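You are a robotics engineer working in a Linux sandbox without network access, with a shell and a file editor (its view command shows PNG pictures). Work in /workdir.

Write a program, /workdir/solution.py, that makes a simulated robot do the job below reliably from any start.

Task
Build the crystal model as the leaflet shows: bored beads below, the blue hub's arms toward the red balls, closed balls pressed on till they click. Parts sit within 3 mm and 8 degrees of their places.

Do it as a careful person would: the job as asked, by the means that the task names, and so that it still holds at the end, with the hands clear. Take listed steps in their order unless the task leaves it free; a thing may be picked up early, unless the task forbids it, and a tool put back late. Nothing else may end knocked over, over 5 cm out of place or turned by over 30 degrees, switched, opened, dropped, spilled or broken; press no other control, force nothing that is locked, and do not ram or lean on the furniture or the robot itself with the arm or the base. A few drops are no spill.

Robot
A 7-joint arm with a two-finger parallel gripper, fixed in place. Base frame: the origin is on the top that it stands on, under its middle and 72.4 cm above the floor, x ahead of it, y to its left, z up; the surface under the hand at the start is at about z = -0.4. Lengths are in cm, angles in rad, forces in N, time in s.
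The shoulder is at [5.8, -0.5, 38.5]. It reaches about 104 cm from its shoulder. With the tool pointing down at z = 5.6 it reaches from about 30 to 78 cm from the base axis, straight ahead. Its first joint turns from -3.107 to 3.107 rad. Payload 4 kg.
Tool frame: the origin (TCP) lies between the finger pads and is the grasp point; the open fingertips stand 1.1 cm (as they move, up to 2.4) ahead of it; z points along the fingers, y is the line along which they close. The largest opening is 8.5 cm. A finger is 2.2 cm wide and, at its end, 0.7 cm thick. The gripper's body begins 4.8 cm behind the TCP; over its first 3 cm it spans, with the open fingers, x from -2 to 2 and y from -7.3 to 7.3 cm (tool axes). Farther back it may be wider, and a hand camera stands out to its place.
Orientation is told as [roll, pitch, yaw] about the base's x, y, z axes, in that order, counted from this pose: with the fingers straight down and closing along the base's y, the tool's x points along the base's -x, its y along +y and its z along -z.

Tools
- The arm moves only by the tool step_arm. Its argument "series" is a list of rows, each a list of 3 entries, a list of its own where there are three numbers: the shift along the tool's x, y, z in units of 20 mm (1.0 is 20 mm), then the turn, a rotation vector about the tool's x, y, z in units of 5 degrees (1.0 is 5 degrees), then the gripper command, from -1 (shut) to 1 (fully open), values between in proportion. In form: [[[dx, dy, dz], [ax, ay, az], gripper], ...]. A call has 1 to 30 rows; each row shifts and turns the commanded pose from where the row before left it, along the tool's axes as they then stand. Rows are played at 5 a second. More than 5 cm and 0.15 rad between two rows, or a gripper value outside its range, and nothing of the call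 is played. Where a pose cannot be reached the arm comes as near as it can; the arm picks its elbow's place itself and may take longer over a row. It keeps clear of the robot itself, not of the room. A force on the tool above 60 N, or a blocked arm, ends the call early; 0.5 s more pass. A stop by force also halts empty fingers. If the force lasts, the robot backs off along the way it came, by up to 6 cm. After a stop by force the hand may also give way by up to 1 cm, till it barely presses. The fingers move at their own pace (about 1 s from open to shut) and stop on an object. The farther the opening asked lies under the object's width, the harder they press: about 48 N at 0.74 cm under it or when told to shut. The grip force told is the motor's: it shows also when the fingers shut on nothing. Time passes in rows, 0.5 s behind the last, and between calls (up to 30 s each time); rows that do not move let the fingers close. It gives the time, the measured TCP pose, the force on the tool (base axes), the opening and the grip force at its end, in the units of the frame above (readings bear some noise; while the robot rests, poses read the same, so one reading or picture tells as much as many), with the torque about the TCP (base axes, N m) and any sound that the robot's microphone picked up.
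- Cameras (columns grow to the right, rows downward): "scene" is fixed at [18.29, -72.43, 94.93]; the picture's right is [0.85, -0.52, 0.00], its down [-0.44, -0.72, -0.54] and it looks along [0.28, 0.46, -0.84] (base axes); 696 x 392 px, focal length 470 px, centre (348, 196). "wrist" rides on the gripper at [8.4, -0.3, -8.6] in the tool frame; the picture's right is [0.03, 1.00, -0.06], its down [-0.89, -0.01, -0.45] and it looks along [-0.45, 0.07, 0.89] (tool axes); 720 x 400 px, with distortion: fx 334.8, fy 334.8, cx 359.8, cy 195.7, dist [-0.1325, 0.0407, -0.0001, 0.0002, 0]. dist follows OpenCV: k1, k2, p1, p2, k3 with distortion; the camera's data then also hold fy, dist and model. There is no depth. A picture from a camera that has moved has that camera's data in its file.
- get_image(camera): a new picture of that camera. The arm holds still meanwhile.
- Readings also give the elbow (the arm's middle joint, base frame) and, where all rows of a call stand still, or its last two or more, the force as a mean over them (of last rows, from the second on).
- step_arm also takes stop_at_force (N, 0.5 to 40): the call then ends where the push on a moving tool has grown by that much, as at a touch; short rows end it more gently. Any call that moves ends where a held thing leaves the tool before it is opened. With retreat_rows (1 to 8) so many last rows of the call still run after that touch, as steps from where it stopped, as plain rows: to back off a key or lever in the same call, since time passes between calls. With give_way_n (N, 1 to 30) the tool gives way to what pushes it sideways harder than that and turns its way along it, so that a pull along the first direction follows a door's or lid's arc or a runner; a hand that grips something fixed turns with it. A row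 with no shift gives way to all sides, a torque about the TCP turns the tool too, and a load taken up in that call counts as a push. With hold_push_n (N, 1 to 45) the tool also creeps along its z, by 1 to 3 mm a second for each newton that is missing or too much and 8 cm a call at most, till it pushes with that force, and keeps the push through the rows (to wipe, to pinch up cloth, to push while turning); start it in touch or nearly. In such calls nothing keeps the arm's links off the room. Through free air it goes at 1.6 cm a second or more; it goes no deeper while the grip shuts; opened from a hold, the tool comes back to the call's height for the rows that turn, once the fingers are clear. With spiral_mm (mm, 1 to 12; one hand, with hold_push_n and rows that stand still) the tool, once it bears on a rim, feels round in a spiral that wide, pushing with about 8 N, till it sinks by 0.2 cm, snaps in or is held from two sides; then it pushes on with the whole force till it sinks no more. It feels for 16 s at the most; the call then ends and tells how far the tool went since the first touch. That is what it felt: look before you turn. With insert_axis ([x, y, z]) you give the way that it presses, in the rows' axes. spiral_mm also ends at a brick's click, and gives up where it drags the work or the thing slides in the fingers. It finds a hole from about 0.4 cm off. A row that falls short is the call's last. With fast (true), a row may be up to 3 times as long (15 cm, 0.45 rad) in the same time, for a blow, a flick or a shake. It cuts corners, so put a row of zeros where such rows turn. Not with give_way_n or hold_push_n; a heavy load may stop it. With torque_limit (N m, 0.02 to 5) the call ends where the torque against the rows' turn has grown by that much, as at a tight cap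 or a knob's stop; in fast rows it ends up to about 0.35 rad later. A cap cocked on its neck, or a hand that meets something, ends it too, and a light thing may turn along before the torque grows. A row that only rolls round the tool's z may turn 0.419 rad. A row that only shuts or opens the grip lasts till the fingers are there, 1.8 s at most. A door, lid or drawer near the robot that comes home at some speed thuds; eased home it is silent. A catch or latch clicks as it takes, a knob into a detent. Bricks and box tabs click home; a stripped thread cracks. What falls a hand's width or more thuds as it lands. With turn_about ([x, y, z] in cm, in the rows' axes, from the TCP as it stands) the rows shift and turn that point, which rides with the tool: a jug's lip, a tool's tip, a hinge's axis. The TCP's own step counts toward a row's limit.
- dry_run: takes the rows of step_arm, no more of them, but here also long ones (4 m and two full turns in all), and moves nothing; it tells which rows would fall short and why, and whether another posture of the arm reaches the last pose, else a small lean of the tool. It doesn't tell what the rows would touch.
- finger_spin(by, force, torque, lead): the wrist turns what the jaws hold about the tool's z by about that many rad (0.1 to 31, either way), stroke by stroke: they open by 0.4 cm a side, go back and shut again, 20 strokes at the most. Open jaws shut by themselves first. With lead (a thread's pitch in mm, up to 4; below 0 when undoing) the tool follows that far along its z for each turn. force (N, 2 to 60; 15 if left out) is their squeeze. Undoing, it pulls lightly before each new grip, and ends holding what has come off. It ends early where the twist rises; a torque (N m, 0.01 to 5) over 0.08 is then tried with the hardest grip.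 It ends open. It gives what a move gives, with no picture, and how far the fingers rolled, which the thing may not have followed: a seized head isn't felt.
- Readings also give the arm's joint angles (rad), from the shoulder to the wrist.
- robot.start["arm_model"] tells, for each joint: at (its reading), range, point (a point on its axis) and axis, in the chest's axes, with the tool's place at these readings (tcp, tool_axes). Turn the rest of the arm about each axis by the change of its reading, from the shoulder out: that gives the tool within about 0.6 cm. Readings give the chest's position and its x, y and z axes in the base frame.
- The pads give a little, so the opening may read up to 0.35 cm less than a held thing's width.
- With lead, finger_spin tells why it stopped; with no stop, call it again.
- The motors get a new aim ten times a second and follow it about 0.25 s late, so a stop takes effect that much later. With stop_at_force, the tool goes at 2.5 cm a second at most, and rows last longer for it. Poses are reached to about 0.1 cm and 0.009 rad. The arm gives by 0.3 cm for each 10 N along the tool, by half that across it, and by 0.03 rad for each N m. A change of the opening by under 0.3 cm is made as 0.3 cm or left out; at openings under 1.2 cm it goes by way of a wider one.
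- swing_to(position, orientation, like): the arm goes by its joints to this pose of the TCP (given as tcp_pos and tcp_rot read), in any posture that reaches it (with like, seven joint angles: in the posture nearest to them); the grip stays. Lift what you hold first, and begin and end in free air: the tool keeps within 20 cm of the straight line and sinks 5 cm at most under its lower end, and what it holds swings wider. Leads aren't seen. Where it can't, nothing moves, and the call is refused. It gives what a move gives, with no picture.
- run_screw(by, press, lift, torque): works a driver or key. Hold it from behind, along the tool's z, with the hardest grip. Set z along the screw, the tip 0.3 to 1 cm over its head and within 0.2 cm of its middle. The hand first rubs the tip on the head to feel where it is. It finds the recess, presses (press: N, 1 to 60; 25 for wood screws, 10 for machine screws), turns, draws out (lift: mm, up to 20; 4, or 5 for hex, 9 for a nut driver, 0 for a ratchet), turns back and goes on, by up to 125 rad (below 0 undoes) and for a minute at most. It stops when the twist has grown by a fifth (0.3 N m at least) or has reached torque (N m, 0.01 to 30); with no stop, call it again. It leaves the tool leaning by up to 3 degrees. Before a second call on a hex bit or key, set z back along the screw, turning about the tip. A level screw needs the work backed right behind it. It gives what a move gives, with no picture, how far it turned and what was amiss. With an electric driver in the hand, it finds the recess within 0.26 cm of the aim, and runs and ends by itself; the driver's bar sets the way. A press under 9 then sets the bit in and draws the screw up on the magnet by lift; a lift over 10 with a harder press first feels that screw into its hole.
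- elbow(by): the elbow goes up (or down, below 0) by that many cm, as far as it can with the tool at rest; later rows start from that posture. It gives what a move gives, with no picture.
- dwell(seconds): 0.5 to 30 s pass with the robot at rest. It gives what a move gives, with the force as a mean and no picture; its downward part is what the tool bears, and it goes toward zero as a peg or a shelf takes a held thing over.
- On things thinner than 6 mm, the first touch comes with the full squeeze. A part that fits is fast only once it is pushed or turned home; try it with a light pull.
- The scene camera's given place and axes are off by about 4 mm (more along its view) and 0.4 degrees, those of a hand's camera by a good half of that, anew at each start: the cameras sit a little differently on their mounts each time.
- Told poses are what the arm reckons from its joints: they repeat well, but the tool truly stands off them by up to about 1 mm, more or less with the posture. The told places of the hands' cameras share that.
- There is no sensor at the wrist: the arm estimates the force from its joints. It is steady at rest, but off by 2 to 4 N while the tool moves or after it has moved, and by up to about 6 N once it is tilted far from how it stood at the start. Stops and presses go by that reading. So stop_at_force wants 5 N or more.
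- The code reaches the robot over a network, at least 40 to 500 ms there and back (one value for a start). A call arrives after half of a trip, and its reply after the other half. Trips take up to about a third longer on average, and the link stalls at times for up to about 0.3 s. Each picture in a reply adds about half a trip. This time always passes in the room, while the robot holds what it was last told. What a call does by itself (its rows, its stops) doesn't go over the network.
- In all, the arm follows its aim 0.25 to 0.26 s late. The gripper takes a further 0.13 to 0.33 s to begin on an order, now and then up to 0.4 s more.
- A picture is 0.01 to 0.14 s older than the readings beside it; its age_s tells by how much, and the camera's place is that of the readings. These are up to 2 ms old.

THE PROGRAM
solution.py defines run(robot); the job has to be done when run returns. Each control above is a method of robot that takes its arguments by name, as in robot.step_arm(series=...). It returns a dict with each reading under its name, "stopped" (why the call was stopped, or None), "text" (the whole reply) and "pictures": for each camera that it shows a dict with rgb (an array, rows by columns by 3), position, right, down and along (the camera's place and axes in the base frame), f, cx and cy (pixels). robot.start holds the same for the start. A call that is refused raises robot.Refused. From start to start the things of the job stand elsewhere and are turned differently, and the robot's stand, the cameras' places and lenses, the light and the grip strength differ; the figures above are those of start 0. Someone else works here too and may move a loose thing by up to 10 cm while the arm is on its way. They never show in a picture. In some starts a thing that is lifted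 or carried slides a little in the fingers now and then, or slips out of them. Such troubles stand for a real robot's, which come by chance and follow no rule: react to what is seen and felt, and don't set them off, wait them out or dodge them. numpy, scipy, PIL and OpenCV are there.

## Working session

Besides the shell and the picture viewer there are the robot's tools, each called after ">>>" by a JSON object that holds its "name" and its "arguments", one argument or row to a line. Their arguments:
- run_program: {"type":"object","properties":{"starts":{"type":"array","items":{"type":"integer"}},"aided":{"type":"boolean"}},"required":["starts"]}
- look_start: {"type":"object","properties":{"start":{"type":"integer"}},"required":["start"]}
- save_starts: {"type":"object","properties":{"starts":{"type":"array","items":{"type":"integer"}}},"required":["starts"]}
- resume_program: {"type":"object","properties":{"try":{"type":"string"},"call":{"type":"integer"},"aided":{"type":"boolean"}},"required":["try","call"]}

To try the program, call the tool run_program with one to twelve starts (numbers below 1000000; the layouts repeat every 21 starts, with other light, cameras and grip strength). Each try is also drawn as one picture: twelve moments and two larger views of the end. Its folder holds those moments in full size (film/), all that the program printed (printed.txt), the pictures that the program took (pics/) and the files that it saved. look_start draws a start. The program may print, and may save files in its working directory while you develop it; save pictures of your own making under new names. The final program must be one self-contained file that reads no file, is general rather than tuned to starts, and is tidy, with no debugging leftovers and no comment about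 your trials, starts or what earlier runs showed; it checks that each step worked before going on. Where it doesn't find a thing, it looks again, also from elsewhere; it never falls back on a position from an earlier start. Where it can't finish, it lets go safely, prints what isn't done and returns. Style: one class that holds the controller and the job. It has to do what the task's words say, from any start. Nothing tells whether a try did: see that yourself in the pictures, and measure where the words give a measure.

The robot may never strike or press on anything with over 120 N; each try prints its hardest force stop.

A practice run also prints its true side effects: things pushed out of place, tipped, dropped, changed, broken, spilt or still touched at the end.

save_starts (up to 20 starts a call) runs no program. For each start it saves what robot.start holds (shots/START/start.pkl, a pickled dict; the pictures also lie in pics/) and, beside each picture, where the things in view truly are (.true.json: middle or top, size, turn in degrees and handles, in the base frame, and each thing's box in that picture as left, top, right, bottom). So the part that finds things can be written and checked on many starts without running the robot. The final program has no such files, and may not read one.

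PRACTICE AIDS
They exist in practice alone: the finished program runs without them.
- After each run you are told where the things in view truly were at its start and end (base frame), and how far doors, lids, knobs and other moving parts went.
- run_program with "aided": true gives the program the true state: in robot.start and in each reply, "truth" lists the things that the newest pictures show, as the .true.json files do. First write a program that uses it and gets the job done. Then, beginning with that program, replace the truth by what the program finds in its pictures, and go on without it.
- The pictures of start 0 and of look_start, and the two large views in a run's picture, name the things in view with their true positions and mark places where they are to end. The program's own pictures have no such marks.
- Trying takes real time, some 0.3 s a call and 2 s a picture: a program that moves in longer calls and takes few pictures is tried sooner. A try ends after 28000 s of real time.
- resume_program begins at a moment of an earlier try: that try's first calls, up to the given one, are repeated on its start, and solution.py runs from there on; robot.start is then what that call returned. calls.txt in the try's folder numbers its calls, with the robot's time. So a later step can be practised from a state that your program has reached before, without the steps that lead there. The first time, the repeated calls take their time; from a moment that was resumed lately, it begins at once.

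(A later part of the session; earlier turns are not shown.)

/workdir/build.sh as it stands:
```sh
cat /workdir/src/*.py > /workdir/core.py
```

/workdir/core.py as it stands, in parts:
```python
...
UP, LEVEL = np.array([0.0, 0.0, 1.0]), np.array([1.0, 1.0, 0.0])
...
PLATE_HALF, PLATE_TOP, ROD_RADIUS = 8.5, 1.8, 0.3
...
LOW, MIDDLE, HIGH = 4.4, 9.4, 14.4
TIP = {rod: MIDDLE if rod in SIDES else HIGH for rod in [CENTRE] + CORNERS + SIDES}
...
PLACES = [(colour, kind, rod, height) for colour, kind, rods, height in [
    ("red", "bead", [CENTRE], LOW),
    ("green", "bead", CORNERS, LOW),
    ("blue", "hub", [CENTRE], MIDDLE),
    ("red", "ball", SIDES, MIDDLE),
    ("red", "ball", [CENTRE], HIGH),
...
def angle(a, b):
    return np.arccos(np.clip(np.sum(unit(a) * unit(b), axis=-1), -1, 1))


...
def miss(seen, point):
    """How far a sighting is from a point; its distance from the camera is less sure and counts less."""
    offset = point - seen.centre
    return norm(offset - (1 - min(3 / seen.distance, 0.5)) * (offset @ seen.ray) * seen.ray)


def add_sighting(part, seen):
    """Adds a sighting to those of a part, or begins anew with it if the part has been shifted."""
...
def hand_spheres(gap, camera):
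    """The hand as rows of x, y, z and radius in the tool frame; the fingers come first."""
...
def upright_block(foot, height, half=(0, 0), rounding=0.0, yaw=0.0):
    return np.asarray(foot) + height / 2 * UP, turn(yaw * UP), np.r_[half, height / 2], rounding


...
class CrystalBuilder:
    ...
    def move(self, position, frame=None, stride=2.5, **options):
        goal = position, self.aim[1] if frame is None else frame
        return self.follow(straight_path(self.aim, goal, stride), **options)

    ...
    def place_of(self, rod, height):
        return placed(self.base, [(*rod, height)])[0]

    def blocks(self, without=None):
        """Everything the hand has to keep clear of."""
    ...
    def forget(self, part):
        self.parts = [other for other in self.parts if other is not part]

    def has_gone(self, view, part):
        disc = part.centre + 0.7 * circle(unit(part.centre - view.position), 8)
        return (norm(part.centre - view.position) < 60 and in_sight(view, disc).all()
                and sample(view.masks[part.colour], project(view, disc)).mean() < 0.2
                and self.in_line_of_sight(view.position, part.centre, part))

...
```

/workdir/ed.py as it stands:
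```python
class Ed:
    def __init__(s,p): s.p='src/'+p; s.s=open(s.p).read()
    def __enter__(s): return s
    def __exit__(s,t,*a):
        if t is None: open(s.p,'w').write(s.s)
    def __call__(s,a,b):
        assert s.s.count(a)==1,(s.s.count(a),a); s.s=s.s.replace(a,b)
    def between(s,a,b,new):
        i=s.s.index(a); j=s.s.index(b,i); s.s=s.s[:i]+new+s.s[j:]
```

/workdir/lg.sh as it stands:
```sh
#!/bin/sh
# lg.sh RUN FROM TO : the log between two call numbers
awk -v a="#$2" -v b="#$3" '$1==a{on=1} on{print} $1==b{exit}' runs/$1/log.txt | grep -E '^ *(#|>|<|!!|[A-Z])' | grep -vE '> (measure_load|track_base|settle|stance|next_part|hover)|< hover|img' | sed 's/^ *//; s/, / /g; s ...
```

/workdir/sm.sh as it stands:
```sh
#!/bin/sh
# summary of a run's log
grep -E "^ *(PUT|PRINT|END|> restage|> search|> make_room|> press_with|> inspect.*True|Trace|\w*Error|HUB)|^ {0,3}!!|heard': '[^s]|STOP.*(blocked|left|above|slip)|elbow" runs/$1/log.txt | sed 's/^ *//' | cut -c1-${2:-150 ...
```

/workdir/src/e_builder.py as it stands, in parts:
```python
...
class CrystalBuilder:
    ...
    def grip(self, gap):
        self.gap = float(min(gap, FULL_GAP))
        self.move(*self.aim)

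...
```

```bash
cd /workdir && grep -n "mount" runs/016_start3/log.txt | cut -c1-500; grep -n -B14 "fingers met" runs/016_start3/log.txt | sed 's/  */ /g' | cut -c1-170 | head -70
```

```text
29: mount [0.202, 0.003, 0.323, 0.002, 0.001, -0.002, -0.086] table -0.15 base [26.43 28.74  0.06  0.22] leaflet (array([ 8.33, 44.22, -0.15,  1.68]), np.float64(24.566869047135437)) boards [array([28.91, 54.24, -0.15,  1.62]), array([28.25,  2.28, -0.15,  1.43])] spots 258
811- #453 t732 30 [18.49, 17.96, 19.9] [-0.176, -0.314, -1.051] F [0.7, -1.3, -0.4] g 8.52 0.0 q [ 0.9 0.4 -0.3 2.2 0.3 0.8 0.6] 
812- #454 t734 8 [16.77, 23.3, 19.87] [-0.278, -0.314, 0.049] F [3.3, -0.2, -0.7] g 8.52 0.1 q [ 1.2 0.5 -0.5 2.2 0.7 0.9 1. ] 
813- #455 t736 1 [16.84, 23.32, 17.25] [-0.277, -0.314, 0.045] F [0.3, -0.3, 0.4] g 8.52 0.1 q 
814- #456 img wrist
815- > stance <green [31.41 16.87 1.46] n6 hole None d0 f1> ball
816- < stance z[0. 0. 1.]
817- > pick <green [31.41 16.87 1.46] n6 hole None d0 f1> generator
818- #458 t738 1 [16.79, 23.3, 19.93] [-0.274, -0.314, 0.045] F [2.4, -0.1, -1.3] g 8.52 0.1 q 
819- #459 t742 14 [31.45, 16.77, 19.9] [-0.004, -0.002, -1.834] F [0.4, -0.5, -0.6] g 8.52 0.1 q [ 0.4 0.4 -0.2 2.2 0.1 0.5 0.6] 
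820- #460 t744 4 [31.42, 16.82, 8.62] [-0.002, -0.002, -1.834] F [1.1, -0.3, 0.9] g 8.52 0.1 q 
821- #461 img wrist
822- #462 t746 1 [31.43, 16.82, 8.66] [-0.002, -0.002, -1.834] F [1.1, -0.4, 0.9] g 4.84 0.1 q 
823- #463 t749 3 [31.47, 16.93, 5.46] [0.002, 0.005, -1.831] F [1.6, 0.6, 1.1] g 4.84 0.1 q STOP stopped in row 3: the force on the tool changed by as much as was asked; 
824- #464 t750 2 [31.37, 16.82, 8.58] [0.004, 0.002, -1.831] F [0.8, -0.1, -0.3] g 4.84 0.0 q 
825: !! the fingers met something
826: !! the fingers met something
827: !! the fingers met something
--
1025- > add green ball (5,-5) 14.40
1026- > fetch green ball arr
1027- > next_part green ball
1028- < next_part <green [31.42 16.87 1.47] n10 hole None d0 f1>
1029- > stance <green [31.42 16.87 1.47] n10 hole None d0 f2> ball
1030- < stance z[0. 0. 1.]
1031- > pick <green [31.42 16.87 1.47] n10 hole None d0 f2> generator
1032- #580 t904 2 [22.6, 22.57, 23.88] [0.0, 0.002, -2.354] F [1.5, 0.7, -1.3] g 0.0 29.4 q 
1033- #581 t906 4 [31.36, 16.83, 23.76] [-0.002, 0.0, -1.831] F [-0.2, 0.1, 0.1] g 0.0 29.4 q 
1034- #582 t909 6 [31.39, 16.86, 8.64] [0.0, 0.0, -1.832] F [0.7, -0.5, -0.6] g 0.0 28.5 q [ 0.5 0.7 -0.1 2.3 0.4 0.1 0.3] 
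1035- #583 img wrist
1036- #584 t911 1 [31.39, 16.86, 8.63] [0.0, 0.0, -1.832] F [0.7, -0.5, -0.6] g 4.88 0.1 q 
1037- #585 t914 3 [31.43, 16.93, 5.47] [0.0, 0.002, -1.832] F [2.4, 1.2, -0.9] g 4.88 0.0 q STOP stopped in row 3: the force on the tool changed by as much as was asked; 
1038- #586 t915 2 [31.34, 16.83, 8.65] [0.0, 0.0, -1.832] F [1.3, -0.5, -0.5] g 4.88 0.2 q 
1039: !! the fingers met something
1040: !! the fingers met something
1041: !! the fingers met something
1042- > add green ball (5,-5) 14.40
1043- > fetch green ball arr
1044- > next_part green ball
1045- < next_part <green [31.43 16.87 1.46] n10 hole None d0 f2>
1046- > stance <green [31.43 16.87 1.46] n10 hole None d0 f3> ball
1047- < stance z[0. 0. 1.]
1048- > pick <green [31.43 16.87 1.46] n10 hole None d0 f3> generator
1049- #588 t917 1 [31.41, 16.91, 8.59] [0.0, 0.0, -1.832] F [2.5, -1.4, -0.5] g 4.88 0.0 q 
1050- #589 img wrist
1051- #590 t919 1 [31.4, 16.9, 8.58] [0.0, 0.0, -1.832] F [2.5, -1.3, -0.5] g 4.88 0.0 q 
1052- #591 t921 2 [31.48, 16.91, 5.48] [-0.002, 0.007, -1.831] F [0.9, -0.2, 1.1] g 4.88 0.0 q STOP stopped in row 2: the force on the tool changed by as much as was aske
1053- #592 t922 2 [31.41, 16.78, 8.64] [-0.002, -0.003, -1.84] F [1.9, -1.0, -0.2] g 4.88 0.0 q 
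1054: !! the fingers met something
1055: !! the fingers met something
1056: !! the fingers met something
1057- > add green ball (5,-5) 14.40
1058- > fetch green ball arr
1059- > next_part green ball
1060- < next_part <green [31.43 16.87 1.47] n10 hole None d0 f3>
1061- > stance <green [31.43 16.87 1.47] n10 hole None d0 f4> ball
1062- < stance z[0. 0. 1.]
1063- > pick <green [31.43 16.87 1.47] n10 hole None d0 f4> generator
1064- #594 t924 1 [31.43, 16.79, 8.6] [-0.003, -0.004, -1.838] F [1.9, -1.0, 0.0] g 4.88 0.0 q 
1065- #595 img wrist
1066- #596 t926 1 [31.43, 16.79, 8.6] [-0.003, -0.004, -1.838] F [1.9, -0.9, 0.0] g 4.88 0.2 q 
1067- #597 t928 2 [31.57, 16.96, 5.37] [-0.005, 0.0, -1.841] F [2.8, -0.3, 0.3] g 4.88 0.1 q STOP stopped in row 2: the force on the tool changed by as much as was asked;
1068- #598 t930 2 [31.35, 16.81, 8.63] [-0.003, -0.003, -1.839] F [1.7, -1.2, -1.2] g 4.88 0.1 q 
1069: !! the fingers met something
1070: !! the fingers met something
1071: !! the fingers met something
--
1092- #608 t946 3 [33.86, 19.98, 14.9] [-0.203, -0.033, -1.396] F [1.6, 1.3, 0.6] g 8.52 0.0 q 
1093- #609 t948 2 [33.84, 19.89, 10.8] [-0.207, -0.042, -1.391] F [0.7, -0.3, 1.2] g 8.52 0.0 q 
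1094- #610 img wrist
1095- > stance <green [31.43 16.86 1.47] n10 hole None d0 f4> bead
```

```bash
cd /workdir && python - <<'E'
from ed import Ed
with Ed('e_builder.py') as r:
    r.between("        blocks.append(upright_block(self.base[:3], PLATE_TOP","        for board in self.boards:","")
    r("""        blocks.append(upright_block((self.table - 50) * UP, 50, half=(200, 200)))
""","""        blocks.append(upright_block((self.table - 50) * UP, 50, half=(200, 200)))
        blocks.append(upright_block(self.base[:3], PLATE_TOP, (PLATE_HALF + 0.1,) * 2, yaw=self.base[3]))
        for rod, tip in TIP.items():
            blocks.append(upright_block(self.place_of(rod, 0), tip - 0.2, rounding=ROD_RADIUS))
""")
    r.between("        unmatched = [(colour, self.place_of(rod, height)) for colour, _, rod","        for seen in sightings:\n            known","""        threaded = [(colour, rod, height) for colour, _, rod, height in PLACES if height == LOW] + self.built
        seated = [(colour, self.place_of(rod, height)) for colour, rod, height in threaded]
        unmatched = list(seated)
        for part in list(self.parts):
            near = [s for s in sightings if s.colour == part.colour and miss(s, part.centre) < 1.2]
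            if near:
                seen = min(near, key=lambda s: miss(s, part.centre))
                sightings = [s for s in sightings if s is not seen]
                add_sighting(part, seen)
                if any(norm(part.centre - place) < 1.2 for _, place in seated):
                    self.forget(part)
            elif self.has_gone(view, part):
                self.forget(part)
            else:
                unmatched.append((part.colour, part.centre))
""")
    r("""        hand = hand_spheres(width, self.camera)
""","""        costs += sum(2 * (angle(frames[..., 0], frame[:, 0]) < 0.9) for frame in part.balked)
        hand = hand_spheres(width, self.camera)
""")
    r("""                self.move(back)
                raise RuntimeError("the fingers met something")""","""                part.balked.append(frame)
                self.move(back)
                raise RuntimeError("the fingers met something")""")
with Ed('c_find.py') as r:
    r('''    """What is known of a part. Failures count the tries to take it, doubts those to put it on a rod."""
''','''    """What is known of a part. Failures count the tries to take it, doubts those to put it on a rod;
    balked lists the tool frames in which the hand did not get to it."""
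''')
    r("sightings=[], views=[], seen_from=None)","sightings=[], views=[], balked=[], seen_from=None)")
E
sh build.sh; sed -n '/def blocks/,/return blocks$/p' core.py | head -40
```

```text
    def blocks(self, without=None):
        """Everything the hand has to keep clear of."""
        blocks, arm = list(ROBOT_STAND), self.arm_spheres(*self.aim)
        for way, distance in self.walls:
            distance = max(distance, max(arm[:, :3] @ way + arm[:, 3]) + 3)
            blocks.append(upright_block(way * (distance + 50), 200, half=(50, 200), yaw=bearing(way)))
        if self.base is None:
            return blocks + [upright_block(-UP, LEAFLET_LENGTH * np.sin(LEAFLET_SLOPE), half=(200, 200))]
        for board in self.boards:
            blocks.append(upright_block(board[:3], BOARD_TOP, np.add(BOARD_HALF, 0.25), yaw=board[3]))
            blocks += [upright_block(foot, 3.1, rounding=0.4) for foot in placed(board, [(*p, 0) for p in PEGS])]
        if self.leaflet:
            foot, half_width = self.leaflet
            frame = turn(foot[3] * UP) @ turn([LEAFLET_SLOPE, 0, 0])
            half = np.array([half_width, LEAFLET_LENGTH / 2, 9.0])
            blocks.append((foot[:3] + frame @ (half * [0, 1, -1]), frame, half, 0.8))
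        # Where a ball has rolled up against something, that thing can't reach any farther.
        balls = np.reshape([(*p.centre, RADIUS[p.colour]) for p in self.parts if len(p.sightings) > 1], (-1, 4))
        blocks = [(*block[:3], block[3] + gaps_to([block], balls, limit=0.0).min(initial=0)) for block in blocks]
        blocks.append(upright_block((self.table - 50) * UP, 50, half=(200, 200)))
        blocks.append(upright_block(self.base[:3], PLATE_TOP, (PLATE_HALF + 0.1,) * 2, yaw=self.base[3]))
        for rod, tip in TIP.items():
            blocks.append(upright_block(self.place_of(rod, 0), tip - 0.2, rounding=ROD_RADIUS))
        for colour, rod, height in self.built:
            blocks += ball_blocks(part_spheres(colour, self.place_of(rod, height), turn(self.base[3] * UP)))
        for part in self.parts:
            if part is not without:
                blocks += ball_blocks(part_spheres(part.colour, part.centre, part.frame))
        return blocks
```

>>> {"name": "run_program", "arguments": {
  "starts": [3,6,7,9,10],
  "aided": true
}}

```text
start 3: the program ran to its end; ended at 1006 s after 655 calls; force stops 0; side effects: none; picture: runs/017_start3/film.png
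truly, at the start (base frame, cm): crystal model base middle [26.5, 28.6, 7.1], turned 102.0 degrees; green bead middle [28.8, 3.2, 2.6], turned -144.0 degrees; green bead middle [16.5, 11.1, 1.4], turned -79.0 degrees; green bead middle [39.1, -6.9, 1.4], turned -39.0 degrees; green bead middle [23.8, -3.9, 2.6], turned 104.0 degrees; red bead middle [38.9, 4.8, 1.2], turned -166.0 degrees; blue hub middle [40.6, 53.9, 3.5], turned -111.0 degrees; green ball middle [31.5, 16.8, 1.5], turned 95.0 degrees; green ball middle [39.9, 23.7, 1.5], turned 5.0 degrees; green ball middle [34.2, 52.0, 2.7], turned -73.0 degrees; green ball middle [42.2, 40.1, 1.5], turned -171.0 degrees; red ball middle [36.4, 13.0, 2.5], turned -62.0 degrees; red ball middle [23.8, 64.3, 2.5], turned 125.0 degrees; red ball middle [27.9, 73.4, 1.3], turned 4.0 degrees; red ball middle [28.7, 41.9, 2.5], turned 130.0 degrees; red ball middle [19.0, 68.0, 1.3], turned 29.0 degrees
truly, at the end (base frame, cm): crystal model base middle [26.5, 28.6, 7.1], turned 103.0 degrees; green bead middle [30.2, 34.5, 4.3], turned -109.0 degrees; green bead middle [32.4, 24.9, 4.3], turned -54.0 degrees; green bead middle [20.5, 32.4, 4.3], turned 69.0 degrees; green bead middle [22.6, 22.6, 4.3], turned 112.0 degrees; red bead middle [26.5, 28.6, 4.3], turned -138.0 degrees; blue hub middle [26.4, 28.6, 9.2], turned -78.0 degrees; green ball middle [30.2, 34.6, 14.3], turned 118.0 degrees; green ball middle [20.5, 32.4, 14.3], turned 32.0 degrees; green ball middle [32.5, 24.8, 14.3], turned -82.0 degrees; green ball middle [22.7, 22.6, 14.3], turned -163.0 degrees; red ball middle [25.4, 33.5, 9.3], turned -149.0 degrees; red ball middle [21.6, 27.5, 9.3], turned 49.0 degrees; red ball middle [27.6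, 23.7, 9.3], turned 3.0 degrees; red ball middle [31.3, 29.7, 9.3], turned 136.0 degrees; red ball middle [26.5, 28.6, 14.3], turned -69.0 degrees
The model is built.

start 6: the program ran to its end; ended at 1208 s after 778 calls; force stops 0; side effects: none; picture: runs/017_start6/film.png
truly, at the start (base frame, cm): crystal model base middle [48.7, -14.3, 6.3], turned -173.0 degrees; green bead middle [5.6, -28.0, 0.7], turned -123.0 degrees; green bead middle [24.3, -9.4, 0.7], turned 165.0 degrees; green bead middle [30.3, -32.0, 0.7], turned -63.0 degrees; green bead middle [61.7, -28.3, 0.7], turned 162.0 degrees; red bead middle [35.6, -23.9, 0.4], turned -125.0 degrees; blue hub middle [79.4, -5.1, 2.7], turned -140.0 degrees; green ball middle [72.2, -11.0, 1.9], turned 95.0 degrees; green ball middle [23.1, -26.0, 1.9], turned -150.0 degrees; green ball middle [66.8, -4.1, 0.7], turned -161.0 degrees; green ball middle [68.7, -24.8, 0.7], turned -122.0 degrees; red ball middle [49.3, -28.8, 0.5], turned 131.0 degrees; red ball middle [11.6, -33.4, 0.5], turned -111.0 degrees; red ball middle [33.7, -7.0, 0.5], turned -100.0 degrees; red ball middle [24.8, -20.5, 1.7], turned 72.0 degrees; red ball middle [88.6, -13.3, 0.5], turned 154.0 degrees
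truly, at the end (base frame, cm): crystal model base middle [48.7, -14.3, 6.3], turned -173.0 degrees; green bead middle [43.1, -9.9, 3.5], turned -40.0 degrees; green bead middle [52.9, -8.7, 3.5], turned -137.0 degrees; green bead middle [54.2, -18.6, 3.5], turned 10.0 degrees; green bead middle [44.4, -19.9, 3.5], turned 177.0 degrees; red bead middle [48.7, -14.2, 3.5], turned -95.0 degrees; blue hub middle [48.7, -14.3, 8.4], turned -172.0 degrees; green ball middle [44.3, -19.9, 13.5], turned 81.0 degrees; green ball middle [54.3, -18.6, 13.5], turned -118.0 degrees; green ball middle [53.0, -8.7, 13.5], turned -171.0 degrees; green ball middle [43.1, -9.9, 13.5], turned -115.0 degrees; red ball middle [53.6, -13.6, 8.6], turned 126.0 degrees; red ball middle [48.7, -14.3, 13.6], turned 6.0 degrees; red ball middle [48.0, -9.3, 8.6], turned -159.0 degrees; red ball middle [43.7, -14.9, 8.6], turned 139.0 degrees; red ball middle [49.3, -19.2, 8.6], turned 106.0 degrees
The model is built.

start 7: the program ran to its end; ended at 570 s after 500 calls; force stops 0; side effects: none; picture: runs/017_start7/film.png
truly, at the start (base frame, cm): crystal model base middle [39.0, -6.8, 7.0], turned -71.0 degrees; green bead middle [16.9, -32.5, 1.4], turned 154.0 degrees; green bead middle [18.2, -2.6, 1.4], turned -88.0 degrees; green bead middle [27.3, -26.0, 1.4], turned 79.0 degrees; green bead middle [16.0, -13.9, 2.6], turned 63.0 degrees; red bead middle [4.0, -28.5, 1.1], turned 21.0 degrees; blue hub middle [61.9, 21.4, 4.6], turned -47.0 degrees; green ball middle [24.1, -11.1, 2.6], turned 93.0 degrees; green ball middle [62.1, 11.0, 2.6], turned -35.0 degrees; green ball middle [76.0, 6.7, 1.4], turned -111.0 degrees; green ball middle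 [47.3, 13.3, 1.4], turned 74.0 degrees; red ball middle [10.2, -29.5, 2.4], turned 126.0 degrees; red ball middle [17.5, -21.4, 2.4], turned 7.0 degrees; red ball middle [67.0, -1.5, 1.2], turned 33.0 degrees; red ball middle [52.3, 19.1, 1.2], turned -124.0 degrees; red ball middle [57.9, -1.6, 2.4], turned 18.0 degrees
truly, at the end (base frame, cm): crystal model base middle [38.8, -6.8, 7.0], turned -71.0 degrees; green bead middle [35.8, -13.2, 4.2], turned -141.0 degrees; green bead middle [45.1, -9.9, 4.2], turned -86.0 degrees; green bead middle [41.9, -0.4, 4.2], turned 129.0 degrees; green bead middle [32.4, -3.7, 4.2], turned 111.0 degrees; red bead middle [38.8, -6.8, 4.2], turned 104.0 degrees; blue hub middle [38.7, -6.8, 9.1], turned -71.0 degrees; green ball middle [41.8, -0.4, 14.3], turned 119.0 degrees; green ball middle [35.7, -13.2, 14.3], turned -71.0 degrees; green ball middle [45.2, -9.9, 14.3], turned -128.0 degrees; green ball middle [32.4, -3.7, 14.3], turned 55.0 degrees; red ball middle [38.8, -6.8, 14.3], turned -156.0 degrees; red ball middle [37.1, -2.1, 9.3], turned 89.0 degrees; red ball middle [34.1, -8.5, 9.3], turned 20.0 degrees; red ball middle [40.5, -11.5, 9.3], turned -70.0 degrees; red ball middle [43.5, -5.1, 9.3], turned 76.0 degrees
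The model is built.

start 9: the program ran to its end; ended at 1510 s after 1178 calls; force stops 0; side effects: xt green ball2 on the floor; picture: runs/017_start9/film.png
truly, at the start (base frame, cm): crystal model base middle [49.2, -27.1, 6.4], turned -24.0 degrees; green bead middle [20.4, -33.6, 0.8], turned -136.0 degrees; green bead middle [27.3, -13.0, 0.8], turned 173.0 degrees; green bead middle [64.5, -24.6, 0.8], turned -14.0 degrees; green bead middle [87.2, -33.8, 0.8], turned -27.0 degrees; red bead middle [65.8, -34.3, 1.7], turned 64.0 degrees; blue hub middle [72.7, -51.4, 2.8], turned 11.0 degrees; green ball middle [5.1, -24.0, 0.8], turned 66.0 degrees; green ball middle [64.5, -40.2, 2.0], turned 164.0 degrees; green ball middle [53.5, -46.6, 0.8], turned 99.0 degrees; green ball middle [27.7, -21.4, 2.0], turned -15.0 degrees; red ball middle [31.8, -25.4, 1.8], turned 55.0 degrees; red ball middle [6.5, -32.0, 0.6], turned -29.0 degrees; red ball middle [58.7, -48.4, 0.6], turned 176.0 degrees; red ball middle [85.4, -47.4, 0.6], turned 176.0 degrees; red ball middle [48.1, -43.3, 0.6], turned 102.0 degrees
truly, at the end (base frame, cm): crystal model base middle [49.1, -27.0, 6.4], turned -24.0 degrees; green bead middle [51.6, -33.6, 3.6], turned -103.0 degrees; green bead middle [42.5, -29.5, 3.6], turned 151.0 degrees; green bead middle [46.7, -20.4, 3.6], turned -8.0 degrees; green bead middle [55.7, -24.6, 3.6], turned -49.0 degrees; red bead middle [49.1, -27.0, 3.6], turned 59.0 degrees; blue hub middle [49.1, -27.1, 8.5], turned 65.0 degrees; green ball middle [51.6, -33.7, 13.7], turned 128.0 degrees; green ball middle [46.6, -20.4, 13.7], turned 173.0 degrees; green ball middle [42.5, -29.5, 13.7], turned -9.0 degrees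; red ball middle [44.6, -25.0, 8.7], turned 85.0 degrees; red ball middle [53.7, -29.1, 8.7], turned 7.0 degrees; red ball middle [47.0, -31.6, 8.7], turned 137.0 degrees; red ball middle [49.1, -27.0, 13.7], turned -86.0 degrees; red ball middle [51.2, -22.5, 8.7], turned 65.0 degrees; peg board middle [71.4, -36.8, 0.2], turned 169.0 degrees
Not done: no green ball was found; no green ball on the rod at (5, -5)

start 10: the program ran to its end; ended at 617 s after 550 calls; force stops 0; side effects: none; picture: runs/017_start10/film.png
truly, at the start (base frame, cm): crystal model base middle [42.6, -36.3, 6.4], turned 158.0 degrees; green bead middle [1.4, -34.5, 0.8], turned 177.0 degrees; green bead middle [9.8, -39.4, 0.8], turned -13.0 degrees; green bead middle [35.7, -18.4, 0.8], turned 35.0 degrees; green bead middle [60.5, -48.3, 0.8], turned 108.0 degrees; red bead middle [20.8, -38.4, 0.6], turned -143.0 degrees; blue hub middle [77.2, -46.5, 4.0], turned 77.0 degrees; green ball middle [22.3, -21.4, 2.1], turned 83.0 degrees; green ball middle [22.9, -15.8, 0.9], turned -124.0 degrees; green ball middle [58.4, -42.0, 2.1], turned 177.0 degrees; green ball middle [58.7, -33.0, 2.1], turned -69.0 degrees; red ball middle [-0.3, -27.5, 0.6], turned 118.0 degrees; red ball middle [13.5, -31.8, 1.8], turned -101.0 degrees; red ball middle [84.9, -44.8, 0.6], turned 116.0 degrees; red ball middle [72.3, -49.8, 0.6], turned -122.0 degrees; red ball middle [69.1, -27.6, 0.6], turned -49.0 degrees
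truly, at the end (base frame, cm): crystal model base middle [42.5, -36.2, 6.4], turned 158.0 degrees; green bead middle [49.0, -33.4, 3.6], turned -123.0 degrees; green bead middle [45.2, -42.7, 3.6], turned 13.0 degrees; green bead middle [39.7, -29.7, 3.6], turned 35.0 degrees; green bead middle [35.9, -39.0, 3.6], turned 111.0 degrees; red bead middle [42.5, -36.2, 3.6], turned -104.0 degrees; blue hub middle [42.4, -36.2, 8.6], turned 158.0 degrees; green ball middle [45.2, -42.7, 13.7], turned 89.0 degrees; green ball middle [49.0, -33.4, 13.7], turned -118.0 degrees; green ball middle [35.9, -39.0, 13.7], turned 169.0 degrees; green ball middle [39.7, -29.7, 13.7], turned -79.0 degrees; red ball middle [40.6, -40.8, 8.7], turned -99.0 degrees; red ball middle [37.8, -34.3, 8.7], turned -103.0 degrees; red ball middle [42.5, -36.2, 13.7], turned 99.0 degrees; red ball middle [47.1, -38.1, 8.7], turned -116.0 degrees; red ball middle [44.3, -31.5, 8.7], turned -47.0 degrees
The model is built.
```

```bash
cd /workdir && for s in 9 6; do echo == $s; sh sm.sh 017_start$s 120 | grep -v elbow | uniq | head -60; done
```

```text
== 9
#56 t83 3 [46.68, -20.56, 13.08] [0.0, 0.0, 1.773] F [-0.2, 0.8, 0.9] g 2.21 0.2 q  STOP stopped in row 2: the held thin
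> restage <green [ 87.19 -33.79   0.78] n4 hole 1 d0 f1>
PUT <green [ 32.56 -37.62   0.49] n1 hole 1 d0 f1> TRUE green bead err [-0.04 -0.02 -0.31] yaw -68.0 tilt 0
> restage <blue [ 72.69 -51.35   2.78] n4 hole None d0 f1>
PUT <blue [ 32.45 -37.5    2.53] n1 hole None d0 f1> TRUE blue hub err [-0.05  0.   -0.27] yaw 12.0 tilt 0
HUB [(-24.0, 0), (66.0, 0)]
> press_with_fingertips red (5,0) 9.40
> restage <red [ 85.39 -47.4    0.58] n6 hole None d0 f1>
PUT <red [ 37.5  -39.99   0.31] n1 hole None d0 f1> TRUE red ball err [ 0.1   0.11 -0.29] yaw -104.0 tilt 0
> inspect <red [  6.5  -31.91   0.57] n3 hole None d0 f0> True
HUB [(-24.0, 0), (66.0, 0)]
> press_with_fingertips red (0,0) 14.40
#415 t543 6 [53.43, -46.58, 23.22] [-0.001, 0.0, 2.356] F [0.8, 0.6, 1.2] g 2.18 0.0 q [-0.9  1.  -0.4  0.8  0.3  1.4 -0
#416 t545 1 [53.41, -46.59, 23.22] [-0.001, 0.0, 2.356] F [0.9, 0.7, 1.6] g 4.16 0.0 q   {'heard': 'thud'}
!! a part slipped out of the fingers
> press_with_fingertips green (-5,-5) 14.40
> search green
!! no green ball was found
> search green
!! no green ball was found
> search green
!! no green ball was found
> search green
!! no green ball was found
> search green
!! no green ball was found
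> search green
!! no green ball was found
> search green
!! no green ball was found
> search green
!! no green ball was found
> search green
!! no green ball was found
> search green
!! no green ball was found
PRINT Not done: no green ball was found; no green ball on the rod at (5, -5)
END built 14 cpu 63
== 6
!! a part is not where it was
> restage <green [ 30.29 -31.98   0.67] n10 hole 51 d0 f1>
PUT <red [ 24.82 -20.5    1.63] n1 hole None d0 f0> TRUE red ball err [ 0.02 -0.   -0.07] yaw 72.0 tilt 0
> inspect <green [66.8  -4.16  0.62] n9 hole None d0 f0> True
> inspect <green [ 68.63 -24.84   0.6 ] n10 hole None d0 f0> True
> inspect <green [ 72.18 -11.05   1.8 ] n10 hole None d0 f0> True
> inspect <green [ 23.06 -26.     1.85] n10 hole None d0 f0> True
HUB [(-173.0, 0), (-173.0, 0)]
> press_with_fingertips red (5,0) 9.40
> press_with_fingertips red (0,5) 9.40
> inspect <red [ 24.85 -20.54   1.61] n10 hole None d0 f0> True
> restage <red [ 88.62 -13.36   0.4 ] n10 hole None d0 f1>
PUT <red [ 32.64 -30.08   0.21] n1 hole None d0 f1> TRUE red ball err [-0.06 -0.08 -0.29] yaw 114.0 tilt 0
#416 t681 3 [11.51, -33.48, 7.74] [0.002, 0.003, 1.702] F [-1.9, 0.3, 0.2] g 1.76 0.0 q  STOP stopped in row 3: the held
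!! a part slipped out of the fingers
HUB [(-173.0, 0), (-173.0, 0)]
> restage <red [ 10.69 -39.42   0.52] n2 hole 53 d0 f1>
PUT <red [ 32.48 -30.11   0.5 ] n1 hole 74 d0 f1> TRUE red ball err [ 0.08 -0.11  0.  ] yaw 80.0 tilt 102
> restage <red [ 32.39 -30.02   0.39] n2 hole 75 d0 f2>
PUT <red [ 32.59 -29.96   0.53] n1 hole 91 d0 f2> TRUE red ball err [ 0.19 -0.16  0.03] yaw 22.0 tilt 81
> restage <red [ 32.52 -29.88   0.45] n2 hole 91 d0 f3>
PUT <red [ 32.63 -30.15   0.61] n1 hole None d0 f3> TRUE red ball err [ 0.03 -0.15  0.11] yaw 22.0 tilt 81
> inspect <red [ 32.56 -30.04   0.36] n2 hole None d0 f3> True
> restage <red [ 32.59 -30.04   0.42] n4 hole 96 d0 f4>
PUT <red [ 32.7 -30.2   0.5] n1 hole None d0 f4> TRUE red ball err [-0. -0.  0.] yaw -26.0 tilt 0
> inspect <red [ 32.73 -30.18   0.47] n2 hole None d0 f4> True
> inspect <green [66.83 -4.13  0.6 ] n3 hole None d0 f0> True
> press_with_fingertips green (5,5) 14.40
> press_with_fingertips green (-5,5) 14.40
> press_with_fingertips green (5,-5) 14.40
HUB [(-173.0, 0), (-172.0, 0)]
PRINT The model is built.
END built 15 cpu 37
```

```bash
cd /workdir && sh lg.sh 017_start9 405 420 200; echo; sh lg.sh 017_start9 45 60 200; grep -l "slipped" runs/*/log.txt | while read f; do echo $f $(grep -c "STOP.*held thing" $f); done; ls runs
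```

```text
#405 t529 5 [53.46 -46.51 23.11] [-0.003 -0.002 2.362] F [1.1 0.8 0.1] g 0.0 29.4 q [-0.9  1.  -0.4  0.8  0.3  1.4 -0.1]  
#406 t531 6 [53.51 -46.5 7.88] [-0.001 0.0 2.356] F [0.8 0.4 1.5] g 0.0 29.1 q [-0.9  1.2 -0.3  0.9  0.4  1.1 -0.2]  
#408 t533 1 [53.47 -46.47 7.85] [-0.001 0.0 2.356] F [0.0 1.1 0.6] g 4.86 0.0 q   
#409 t536 2 [53.41 -46.54 2.87] [-0.001 -0.002 2.356] F [0.5 0.6 1.3] g 4.86 0.2 q   
#410 t537 1 [53.41 -46.57 1.87] [-0.001 0.0 2.356] F [1.1 0.0 1.4] g 4.86 0.1 q   
#411 t538 1 [53.41 -46.58 1.92] [-0.001 0.0 2.356] F [1.2 -0.2 1.9] g 3.26 36.1 q   
#412 t539 1 [53.51 -46.53 2.88] [-0.003 0.0 2.356] F [-0.2 1.0 0.9] g 3.26 36.6 q   
#413 t541 3 [53.44 -46.57 7.88] [-0.003 0.0 2.356] F [0.7 1.3 -0.1] g 3.26 36.3 q   
< pick True
LOAD [-0.01 -0.    1.16] lean 0 TRUE green ball err [-0.06  0.04  5.92] yaw 99.0 tilt 0
> thread ball (5,5) 14.40
#415 t543 6 [53.43 -46.58 23.22] [-0.001 0.0 2.356] F [0.8 0.6 1.2] g 2.18 0.0 q [-0.9  1.  -0.4  0.8  0.3  1.4 -0.1] STOP row 6: the held thing left the tool; the commanded pose is now the measured o
#416 t545 1 [53.41 -46.59 23.22] [-0.001 0.0 2.356] F [0.9 0.7 1.6] g 4.16 0.0 q   {'heard': 'thud'}
!! a part slipped out of the fingers
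!! a part slipped out of the fingers
!! a part slipped out of the fingers
> add green ball (5,5) 14.40
> fetch green ball arr
< next_part <green [ 64.52 -40.19   1.96] n10 hole None d0 f0>
< stance z[0. 0. 1.]
> pick <green [ 64.52 -40.19   1.96] n10 hole None d0 f1> generator
#418 t547 5 [64.57 -40.15 9.13] [0.002 -0.003 2.749] F [-0.4 0.2 0.4] g 4.16 0.1 q [-0.7  1.4 -0.4  0.5  0.4  1.3  0.1]  
#420 t549 1 [64.53 -40.19 9.11] [0.002 -0.003 2.749] F [-0.3 0.0 0.8] g 4.86 0.0 q   

#45 t69 1 [64.42 -24.61 2.0] [0.0 -0.003 1.829] F [-0.1 1.4 1.6] g 4.8 0.0 q   
#46 t71 1 [64.51 -24.59 2.02] [0.0 -0.002 1.829] F [-0.4 1.4 4.4] g 3.2 31.6 q   
#47 t72 1 [64.43 -24.55 2.97] [0.0 -0.004 1.831] F [-0.6 -0.5 1.1] g 3.2 31.9 q   
#48 t73 3 [64.41 -24.49 7.94] [0.0 -0.004 1.829] F [-0.5 0.6 0.0] g 3.2 32.3 q   
< pick True
LOAD [-0.03  0.    1.16] lean 0 TRUE green bead err [-0.1   0.14  5.98] yaw -14.0 tilt 0
> thread bead (5,5) 4.40
#50 t75 4 [64.37 -24.48 19.11] [0.0 -0.004 1.829] F [0.7 1.4 -0.6] g 3.2 31.8 q   
#51 t77 5 [46.64 -20.48 19.46] [-0.004 0.002 1.782] F [0.2 -0.3 1.3] g 3.2 31.9 q [-0.3  0.6  0.3  1.8 -0.3  0.8 -0.6]  
BASE [ 49.16 -27.06  -0.74] 66.09 TRUE crystal model base err [-0.04  0.04  0.06] yaw -24.0 tilt 0
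LOAD [-0.05  0.03  1.32] lean 0 TRUE green bead err [0.   0.06 0.04] yaw -16.0 tilt 0
#53 t79 1 [46.61 -20.5 17.01] [-0.002 0.002 1.782] F [-0.4 1.9 1.7] g 3.2 31.5 q   
AT [ 46.57 -20.46  15.69] TRUE green bead err [-0.03  0.04 -2.41] yaw -16.0 tilt 0
#54 t81 8 [46.68 -20.5 15.41] [0.0 0.0 1.775] F [1.1 1.1 1.9] g 3.2 32.0 q   
LOAD [-0.02  0.06  1.26] lean 0 TRUE green bead err [-0.08  0.01  0.05] yaw -17.0 tilt 0
#56 t83 3 [46.68 -20.56 13.08] [0.0 0.0 1.773] F [-0.2 0.8 0.9] g 2.21 0.2 q  STOP row 2: the held thing left the tool; the commanded pose is now the measured one {'stopped in row 2': 'the held thing 
#57 t84 1 [46.69 -20.57 13.08] [0.0 0.0 1.773] F [0.0 1.1 1.5] g 4.19 0.1 q   
!! a part slipped out of the fingers
> view_of_seated green (5,5) 4.40
< view_of_seated view
ADDED ('green' (5 5) 4.4) TRUE green bead err [-0.08  0.04  0.06] yaw -8.0 tilt 0 cpu 6
> add green bead (-5,5) 4.40
> fetch green bead arr
< next_part <green [ 27.37 -13.01   0.89] n4 hole 2 d0 f0>
< stance z[ 0. -0.  1.]
> pick <green [ 27.37 -13.01   0.89] n4 hole 2 d0 f1> generator
#60 t86 3 [46.65 -20.54 19.21] [-0.002 0.002 1.775] F [-0.4 0.8 0.4] g 4.19 0.1 q   
runs/011_start4/log.txt 1
runs/012_start13/log.txt 5
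runs/016_start2/log.txt 1
runs/016_start4/log.txt 1
runs/017_start3/log.txt 1
runs/017_start6/log.txt 1
runs/017_start9/log.txt 2
002_start1
004_start0
005_start0
006_start0
007_start0
007_start1
007_start14
007_start2
007_start3
007_start8
008_start0
009_start5
010_start0
010_start1
010_start12
010_start13
010_start14
010_start18
010_start2
010_start8
011_start0
011_start1
011_start13
011_start14
011_start2
011_start4
012_start0
012_start13
013_start5
014_start1
014_start14
014_start2
014_start4
015_start1
016_start14
016_start2
016_start3
016_start4
017_start10
017_start3
017_start6
017_start7
017_start9
```

View /workdir/runs/017_start9/film.png

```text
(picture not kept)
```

```bash
cd /workdir && for d in runs/009* runs/01[0-7]*; do [ -f $d/log.txt ] && echo -n "$(basename $d | sed 's/_start/:/') picks $(grep -c '< pick True' $d/log.txt) slips $(grep -c 'held thing left' $d/log.txt); "; done; echo; grep -h "held thing left" runs/*/log.txt | sed 's/^ *//' | cut -c1-110
```

```text
009:5 picks 16 slips 0; 010:0 picks 4 slips 0; 010:1 picks 17 slips 0; 010:12 picks 15 slips 0; 010:13 picks 16 slips 0; 010:14 picks 18 slips 0; 010:18 picks 17 slips 0; 010:2 picks 11 slips 0; 010:8 picks 21 slips 0; 011:0 picks 4 slips 0; 011:1 picks 4 slips 0; 011:13 picks 0 slips 0; 011:14 picks 5 slips 0; 011:2 picks 4 slips 0; 011:4 picks 4 slips 1; 012:0 picks 27 slips 0; 012:13 picks 33 slips 5; 013:5 picks 2 slips 0; 014:1 picks 0 slips 0; 014:14 picks 0 slips 0; 014:2 picks 0 slips 0; 014:4 picks 0 slips 0; 015:1 picks 21 slips 0; 016:14 picks 18 slips 0; 016:2 picks 26 slips 1; 016:3 picks 19 slips 0; 016:4 picks 20 slips 1; 017:10 picks 18 slips 0; 017:3 picks 20 slips 1; 017:6 picks 21 slips 1; 017:7 picks 16 slips 0; 017:9 picks 18 slips 2; 
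#62 t85 3 [61.52, -11.43, 9.13] [-0.002, 0.0, 2.386] F [1.9, 0.0, 0.0] g 2.21 0.1 q  STOP stopped in row 3: th
#536 t666 1 [57.0, -0.46, 9.7] [-0.002, -0.56, 3.011] F [0.9, 0.3, -1.2] g 1.76 0.0 q  STOP stopped in row 1: 
#573 t718 4 [62.0, 3.33, 19.84] [0.0, 0.001, -3.01] F [-1.3, 0.3, -0.2] g 1.76 0.1 q  STOP stopped in row 4: t
#615 t778 9 [57.7, 2.55, 3.51] [0.0, -0.136, -3.014] F [-1.6, 0.1, 0.1] g 1.85 0.1 q  STOP stopped in row 1: t
#804 t1025 4 [80.28, -16.27, 19.9] [0.0, 0.281, 2.874] F [-1.1, -0.4, 1.0] g 2.16 0.2 q  STOP stopped in row 4
#907 t1156 3 [50.42, 0.04, 8.53] [-0.002, 0.002, 3.138] F [-1.1, -2.6, -0.9] g 2.24 0.1 q  STOP stopped in row
#774 t905 12 [17.43, -31.34, 23.41] [0.004, 0.002, 1.893] F [0.4, 0.7, -0.5] g 2.15 0.1 q [-1.   0.3  0.3  2.1
#59 t78 3 [58.39, -0.51, 14.26] [0.001, 0.0, 2.875] F [1.1, -0.5, 0.9] g 2.21 0.1 q  STOP stopped in row 3: th
#365 t567 19 [26.79, 59.38, 9.85] [0.189, 0.002, -1.504] F [0.4, 0.8, -0.4] g 1.8 0.1 q [ 1.2  1.1 -0.3  1.2  
#416 t681 3 [11.51, -33.48, 7.74] [0.002, 0.003, 1.702] F [-1.9, 0.3, 0.2] g 1.76 0.0 q  STOP stopped in row 3
#56 t83 3 [46.68, -20.56, 13.08] [0.0, 0.0, 1.773] F [-0.2, 0.8, 0.9] g 2.21 0.2 q  STOP stopped in row 2: the
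#415 t543 6 [53.43, -46.58, 23.22] [-0.001, 0.0, 2.356] F [0.8, 0.6, 1.2] g 2.18 0.0 q [-0.9  1.  -0.4  0.8  0
```

```bash
cd /workdir && for r in 010_start13 012_start13 010_start2 016_start2 010_start1 015_start1; do echo $r; grep -B4 '< pick True' runs/$r/log.txt | grep '#' | sed 's/^ *//' | head -8 | tail -4| cut -c1-120; done; grep -n "def grip" -A8 src_v1/e_builder.py; grep -n "self.grip(" src_v1/e_builder.py; grep -n "def check_load" -A8 src_v1/e_builder.py
```

```text
010_start13
#49 t76 1 [48.0, -4.37, 2.48] [-0.004, -0.002, 2.981] F [-1.0, 0.8, -0.3] g 4.8 0.0 q   
#50 t77 1 [48.02, -4.36, 2.52] [-0.004, -0.002, 2.981] F [-0.9, 0.9, 0.2] g 3.24 40.3 q   
#51 t78 1 [48.05, -4.33, 3.47] [-0.002, 0.0, 2.982] F [0.3, 0.3, -1.1] g 3.24 40.5 q   
#52 t79 3 [48.07, -4.41, 8.53] [-0.004, 0.0, 2.981] F [-0.9, -0.4, -0.6] g 3.24 40.3 q   
012_start13
#52 t81 1 [48.02, -4.39, 2.48] [0.005, -0.002, 3.009] F [-0.8, -0.5, 1.0] g 4.8 0.1 q   
#53 t83 1 [48.01, -4.4, 2.5] [0.003, -0.002, 3.009] F [-1.3, -0.1, 1.5] g 3.24 35.8 q   
#54 t84 1 [48.0, -4.39, 3.56] [0.003, -0.002, 3.009] F [-1.6, -1.6, -0.9] g 3.24 35.9 q   
#55 t85 2 [47.89, -4.4, 8.55] [0.003, -0.002, 3.009] F [-0.4, -0.9, -1.5] g 3.24 36.1 q   
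010_start2
#58 t73 1 [26.41, -43.85, 2.19] [0.0, -0.002, 2.04] F [-1.2, 1.0, 0.4] g 4.85 0.1 q   
#59 t75 1 [26.4, -43.84, 2.22] [0.0, -0.002, 2.04] F [-1.2, 0.8, 0.7] g 3.18 41.8 q   
#60 t76 1 [26.39, -43.78, 3.2] [0.002, -0.002, 2.04] F [-0.7, 0.0, -0.3] g 3.18 41.5 q   
#61 t77 3 [26.35, -43.8, 8.2] [0.002, -0.002, 2.04] F [1.8, 1.0, -1.3] g 3.18 36.2 q   
016_start2
#55 t73 1 [26.4, -43.9, 2.25] [0.0, -0.003, 1.96] F [-0.9, 0.5, -0.7] g 4.81 0.1 q   
#56 t75 1 [26.42, -43.89, 2.29] [0.0, -0.003, 1.96] F [-0.2, 1.3, 0.7] g 3.26 39.4 q   
#57 t75 1 [26.38, -43.81, 3.23] [0.0, -0.005, 1.96] F [0.1, -0.5, -0.2] g 3.26 38.8 q   
#58 t76 3 [26.4, -43.78, 8.3] [0.0, -0.003, 1.96] F [-0.1, 0.2, -1.4] g 3.26 39.2 q   
010_start1
#52 t86 1 [38.57, -40.65, 1.95] [0.003, 0.002, 1.889] F [-0.5, 0.2, 1.0] g 4.85 0.0 q   
#53 t88 1 [38.56, -40.67, 1.99] [0.003, 0.002, 1.889] F [-0.6, 0.2, 1.3] g 3.33 37.9 q   
#54 t89 1 [38.47, -40.68, 2.94] [0.004, 0.002, 1.887] F [-0.3, -0.6, -1.5] g 3.33 37.3 q   
#55 t91 3 [38.5, -40.62, 7.97] [0.004, 0.002, 1.887] F [1.0, 0.2, -0.7] g 3.33 37.4 q   
015_start1
#53 t84 1 [38.48, -40.66, 1.95] [-0.002, 0.002, 1.96] F [0.6, -0.5, 0.9] g 4.85 0.0 q   
#54 t86 1 [38.49, -40.68, 1.95] [-0.002, 0.002, 1.958] F [0.4, -0.4, 1.0] g 3.33 36.6 q   
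#55 t87 1 [38.47, -40.58, 2.95] [-0.002, 0.0, 1.958] F [0.8, -0.7, -1.3] g 3.33 36.1 q   
#56 t88 2 [38.49, -40.64, 7.95] [-0.002, 0.002, 1.958] F [0.6, 0.2, -0.9] g 3.33 36.2 q   
56:    def grip(self, gap):
57-        self.gap = float(min(gap, FULL_GAP))
58-        self.move(*self.aim)
59-
60-    def route(self, goal):
61-        """Paths that lead to the goal clear of everything, no higher than they must be; or None."""
62-        for height in (0, 10, 15, 20, 24, 28, 32, 36, 42):
63-            start, end = ((p + max(self.table + height - p[2], 0) * UP, f) for p, f in (self.aim, goal))
64-            sweep = sweeping_path(start, end, 1.5)
157:            self.grip(FULL_GAP)
337:        self.grip(width + OPENING)
342:        self.grip(0.0)
344:            self.grip(width + OPENING)
387:        self.grip(grip_width(held.colour) + OPENING)
523:        self.grip(grip_width(colour) + RELEASE)
281:    def check_load(self):
282-        if self.held and self.reading["finger_gap"] < grip_width(self.held.colour) - 0.7:
283-            self.held = None
284-            raise RuntimeError("the part slipped out of the fingers")
285-
286-    def measure_load(self, view):
287-        """Sees where the held part sits in the fingers now."""
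288-        (position, frame), held = self.pose(), self.held
289-        expected = position + frame @ held.centre
```

```bash
cd /workdir && python - <<'E'
from ed import Ed
with Ed('e_builder.py') as r:
    r("self.grip(width - SQUEEZE)","self.grip(0.0)")
with Ed('a_head.py') as r:
    r("""# How far the fingers stand off a part's width to take it, to hold it and to let it go on a rod.
OPENING, SQUEEZE, RELEASE = 1.4, 1.2, 0.8""","""# How far the fingers stand off a part's width to take it and to let it go on a rod.
OPENING, RELEASE = 1.4, 0.8""")
E
sh build.sh; rm -rf runs/014* runs/013* runs/011*
```

```text
(no output)
```

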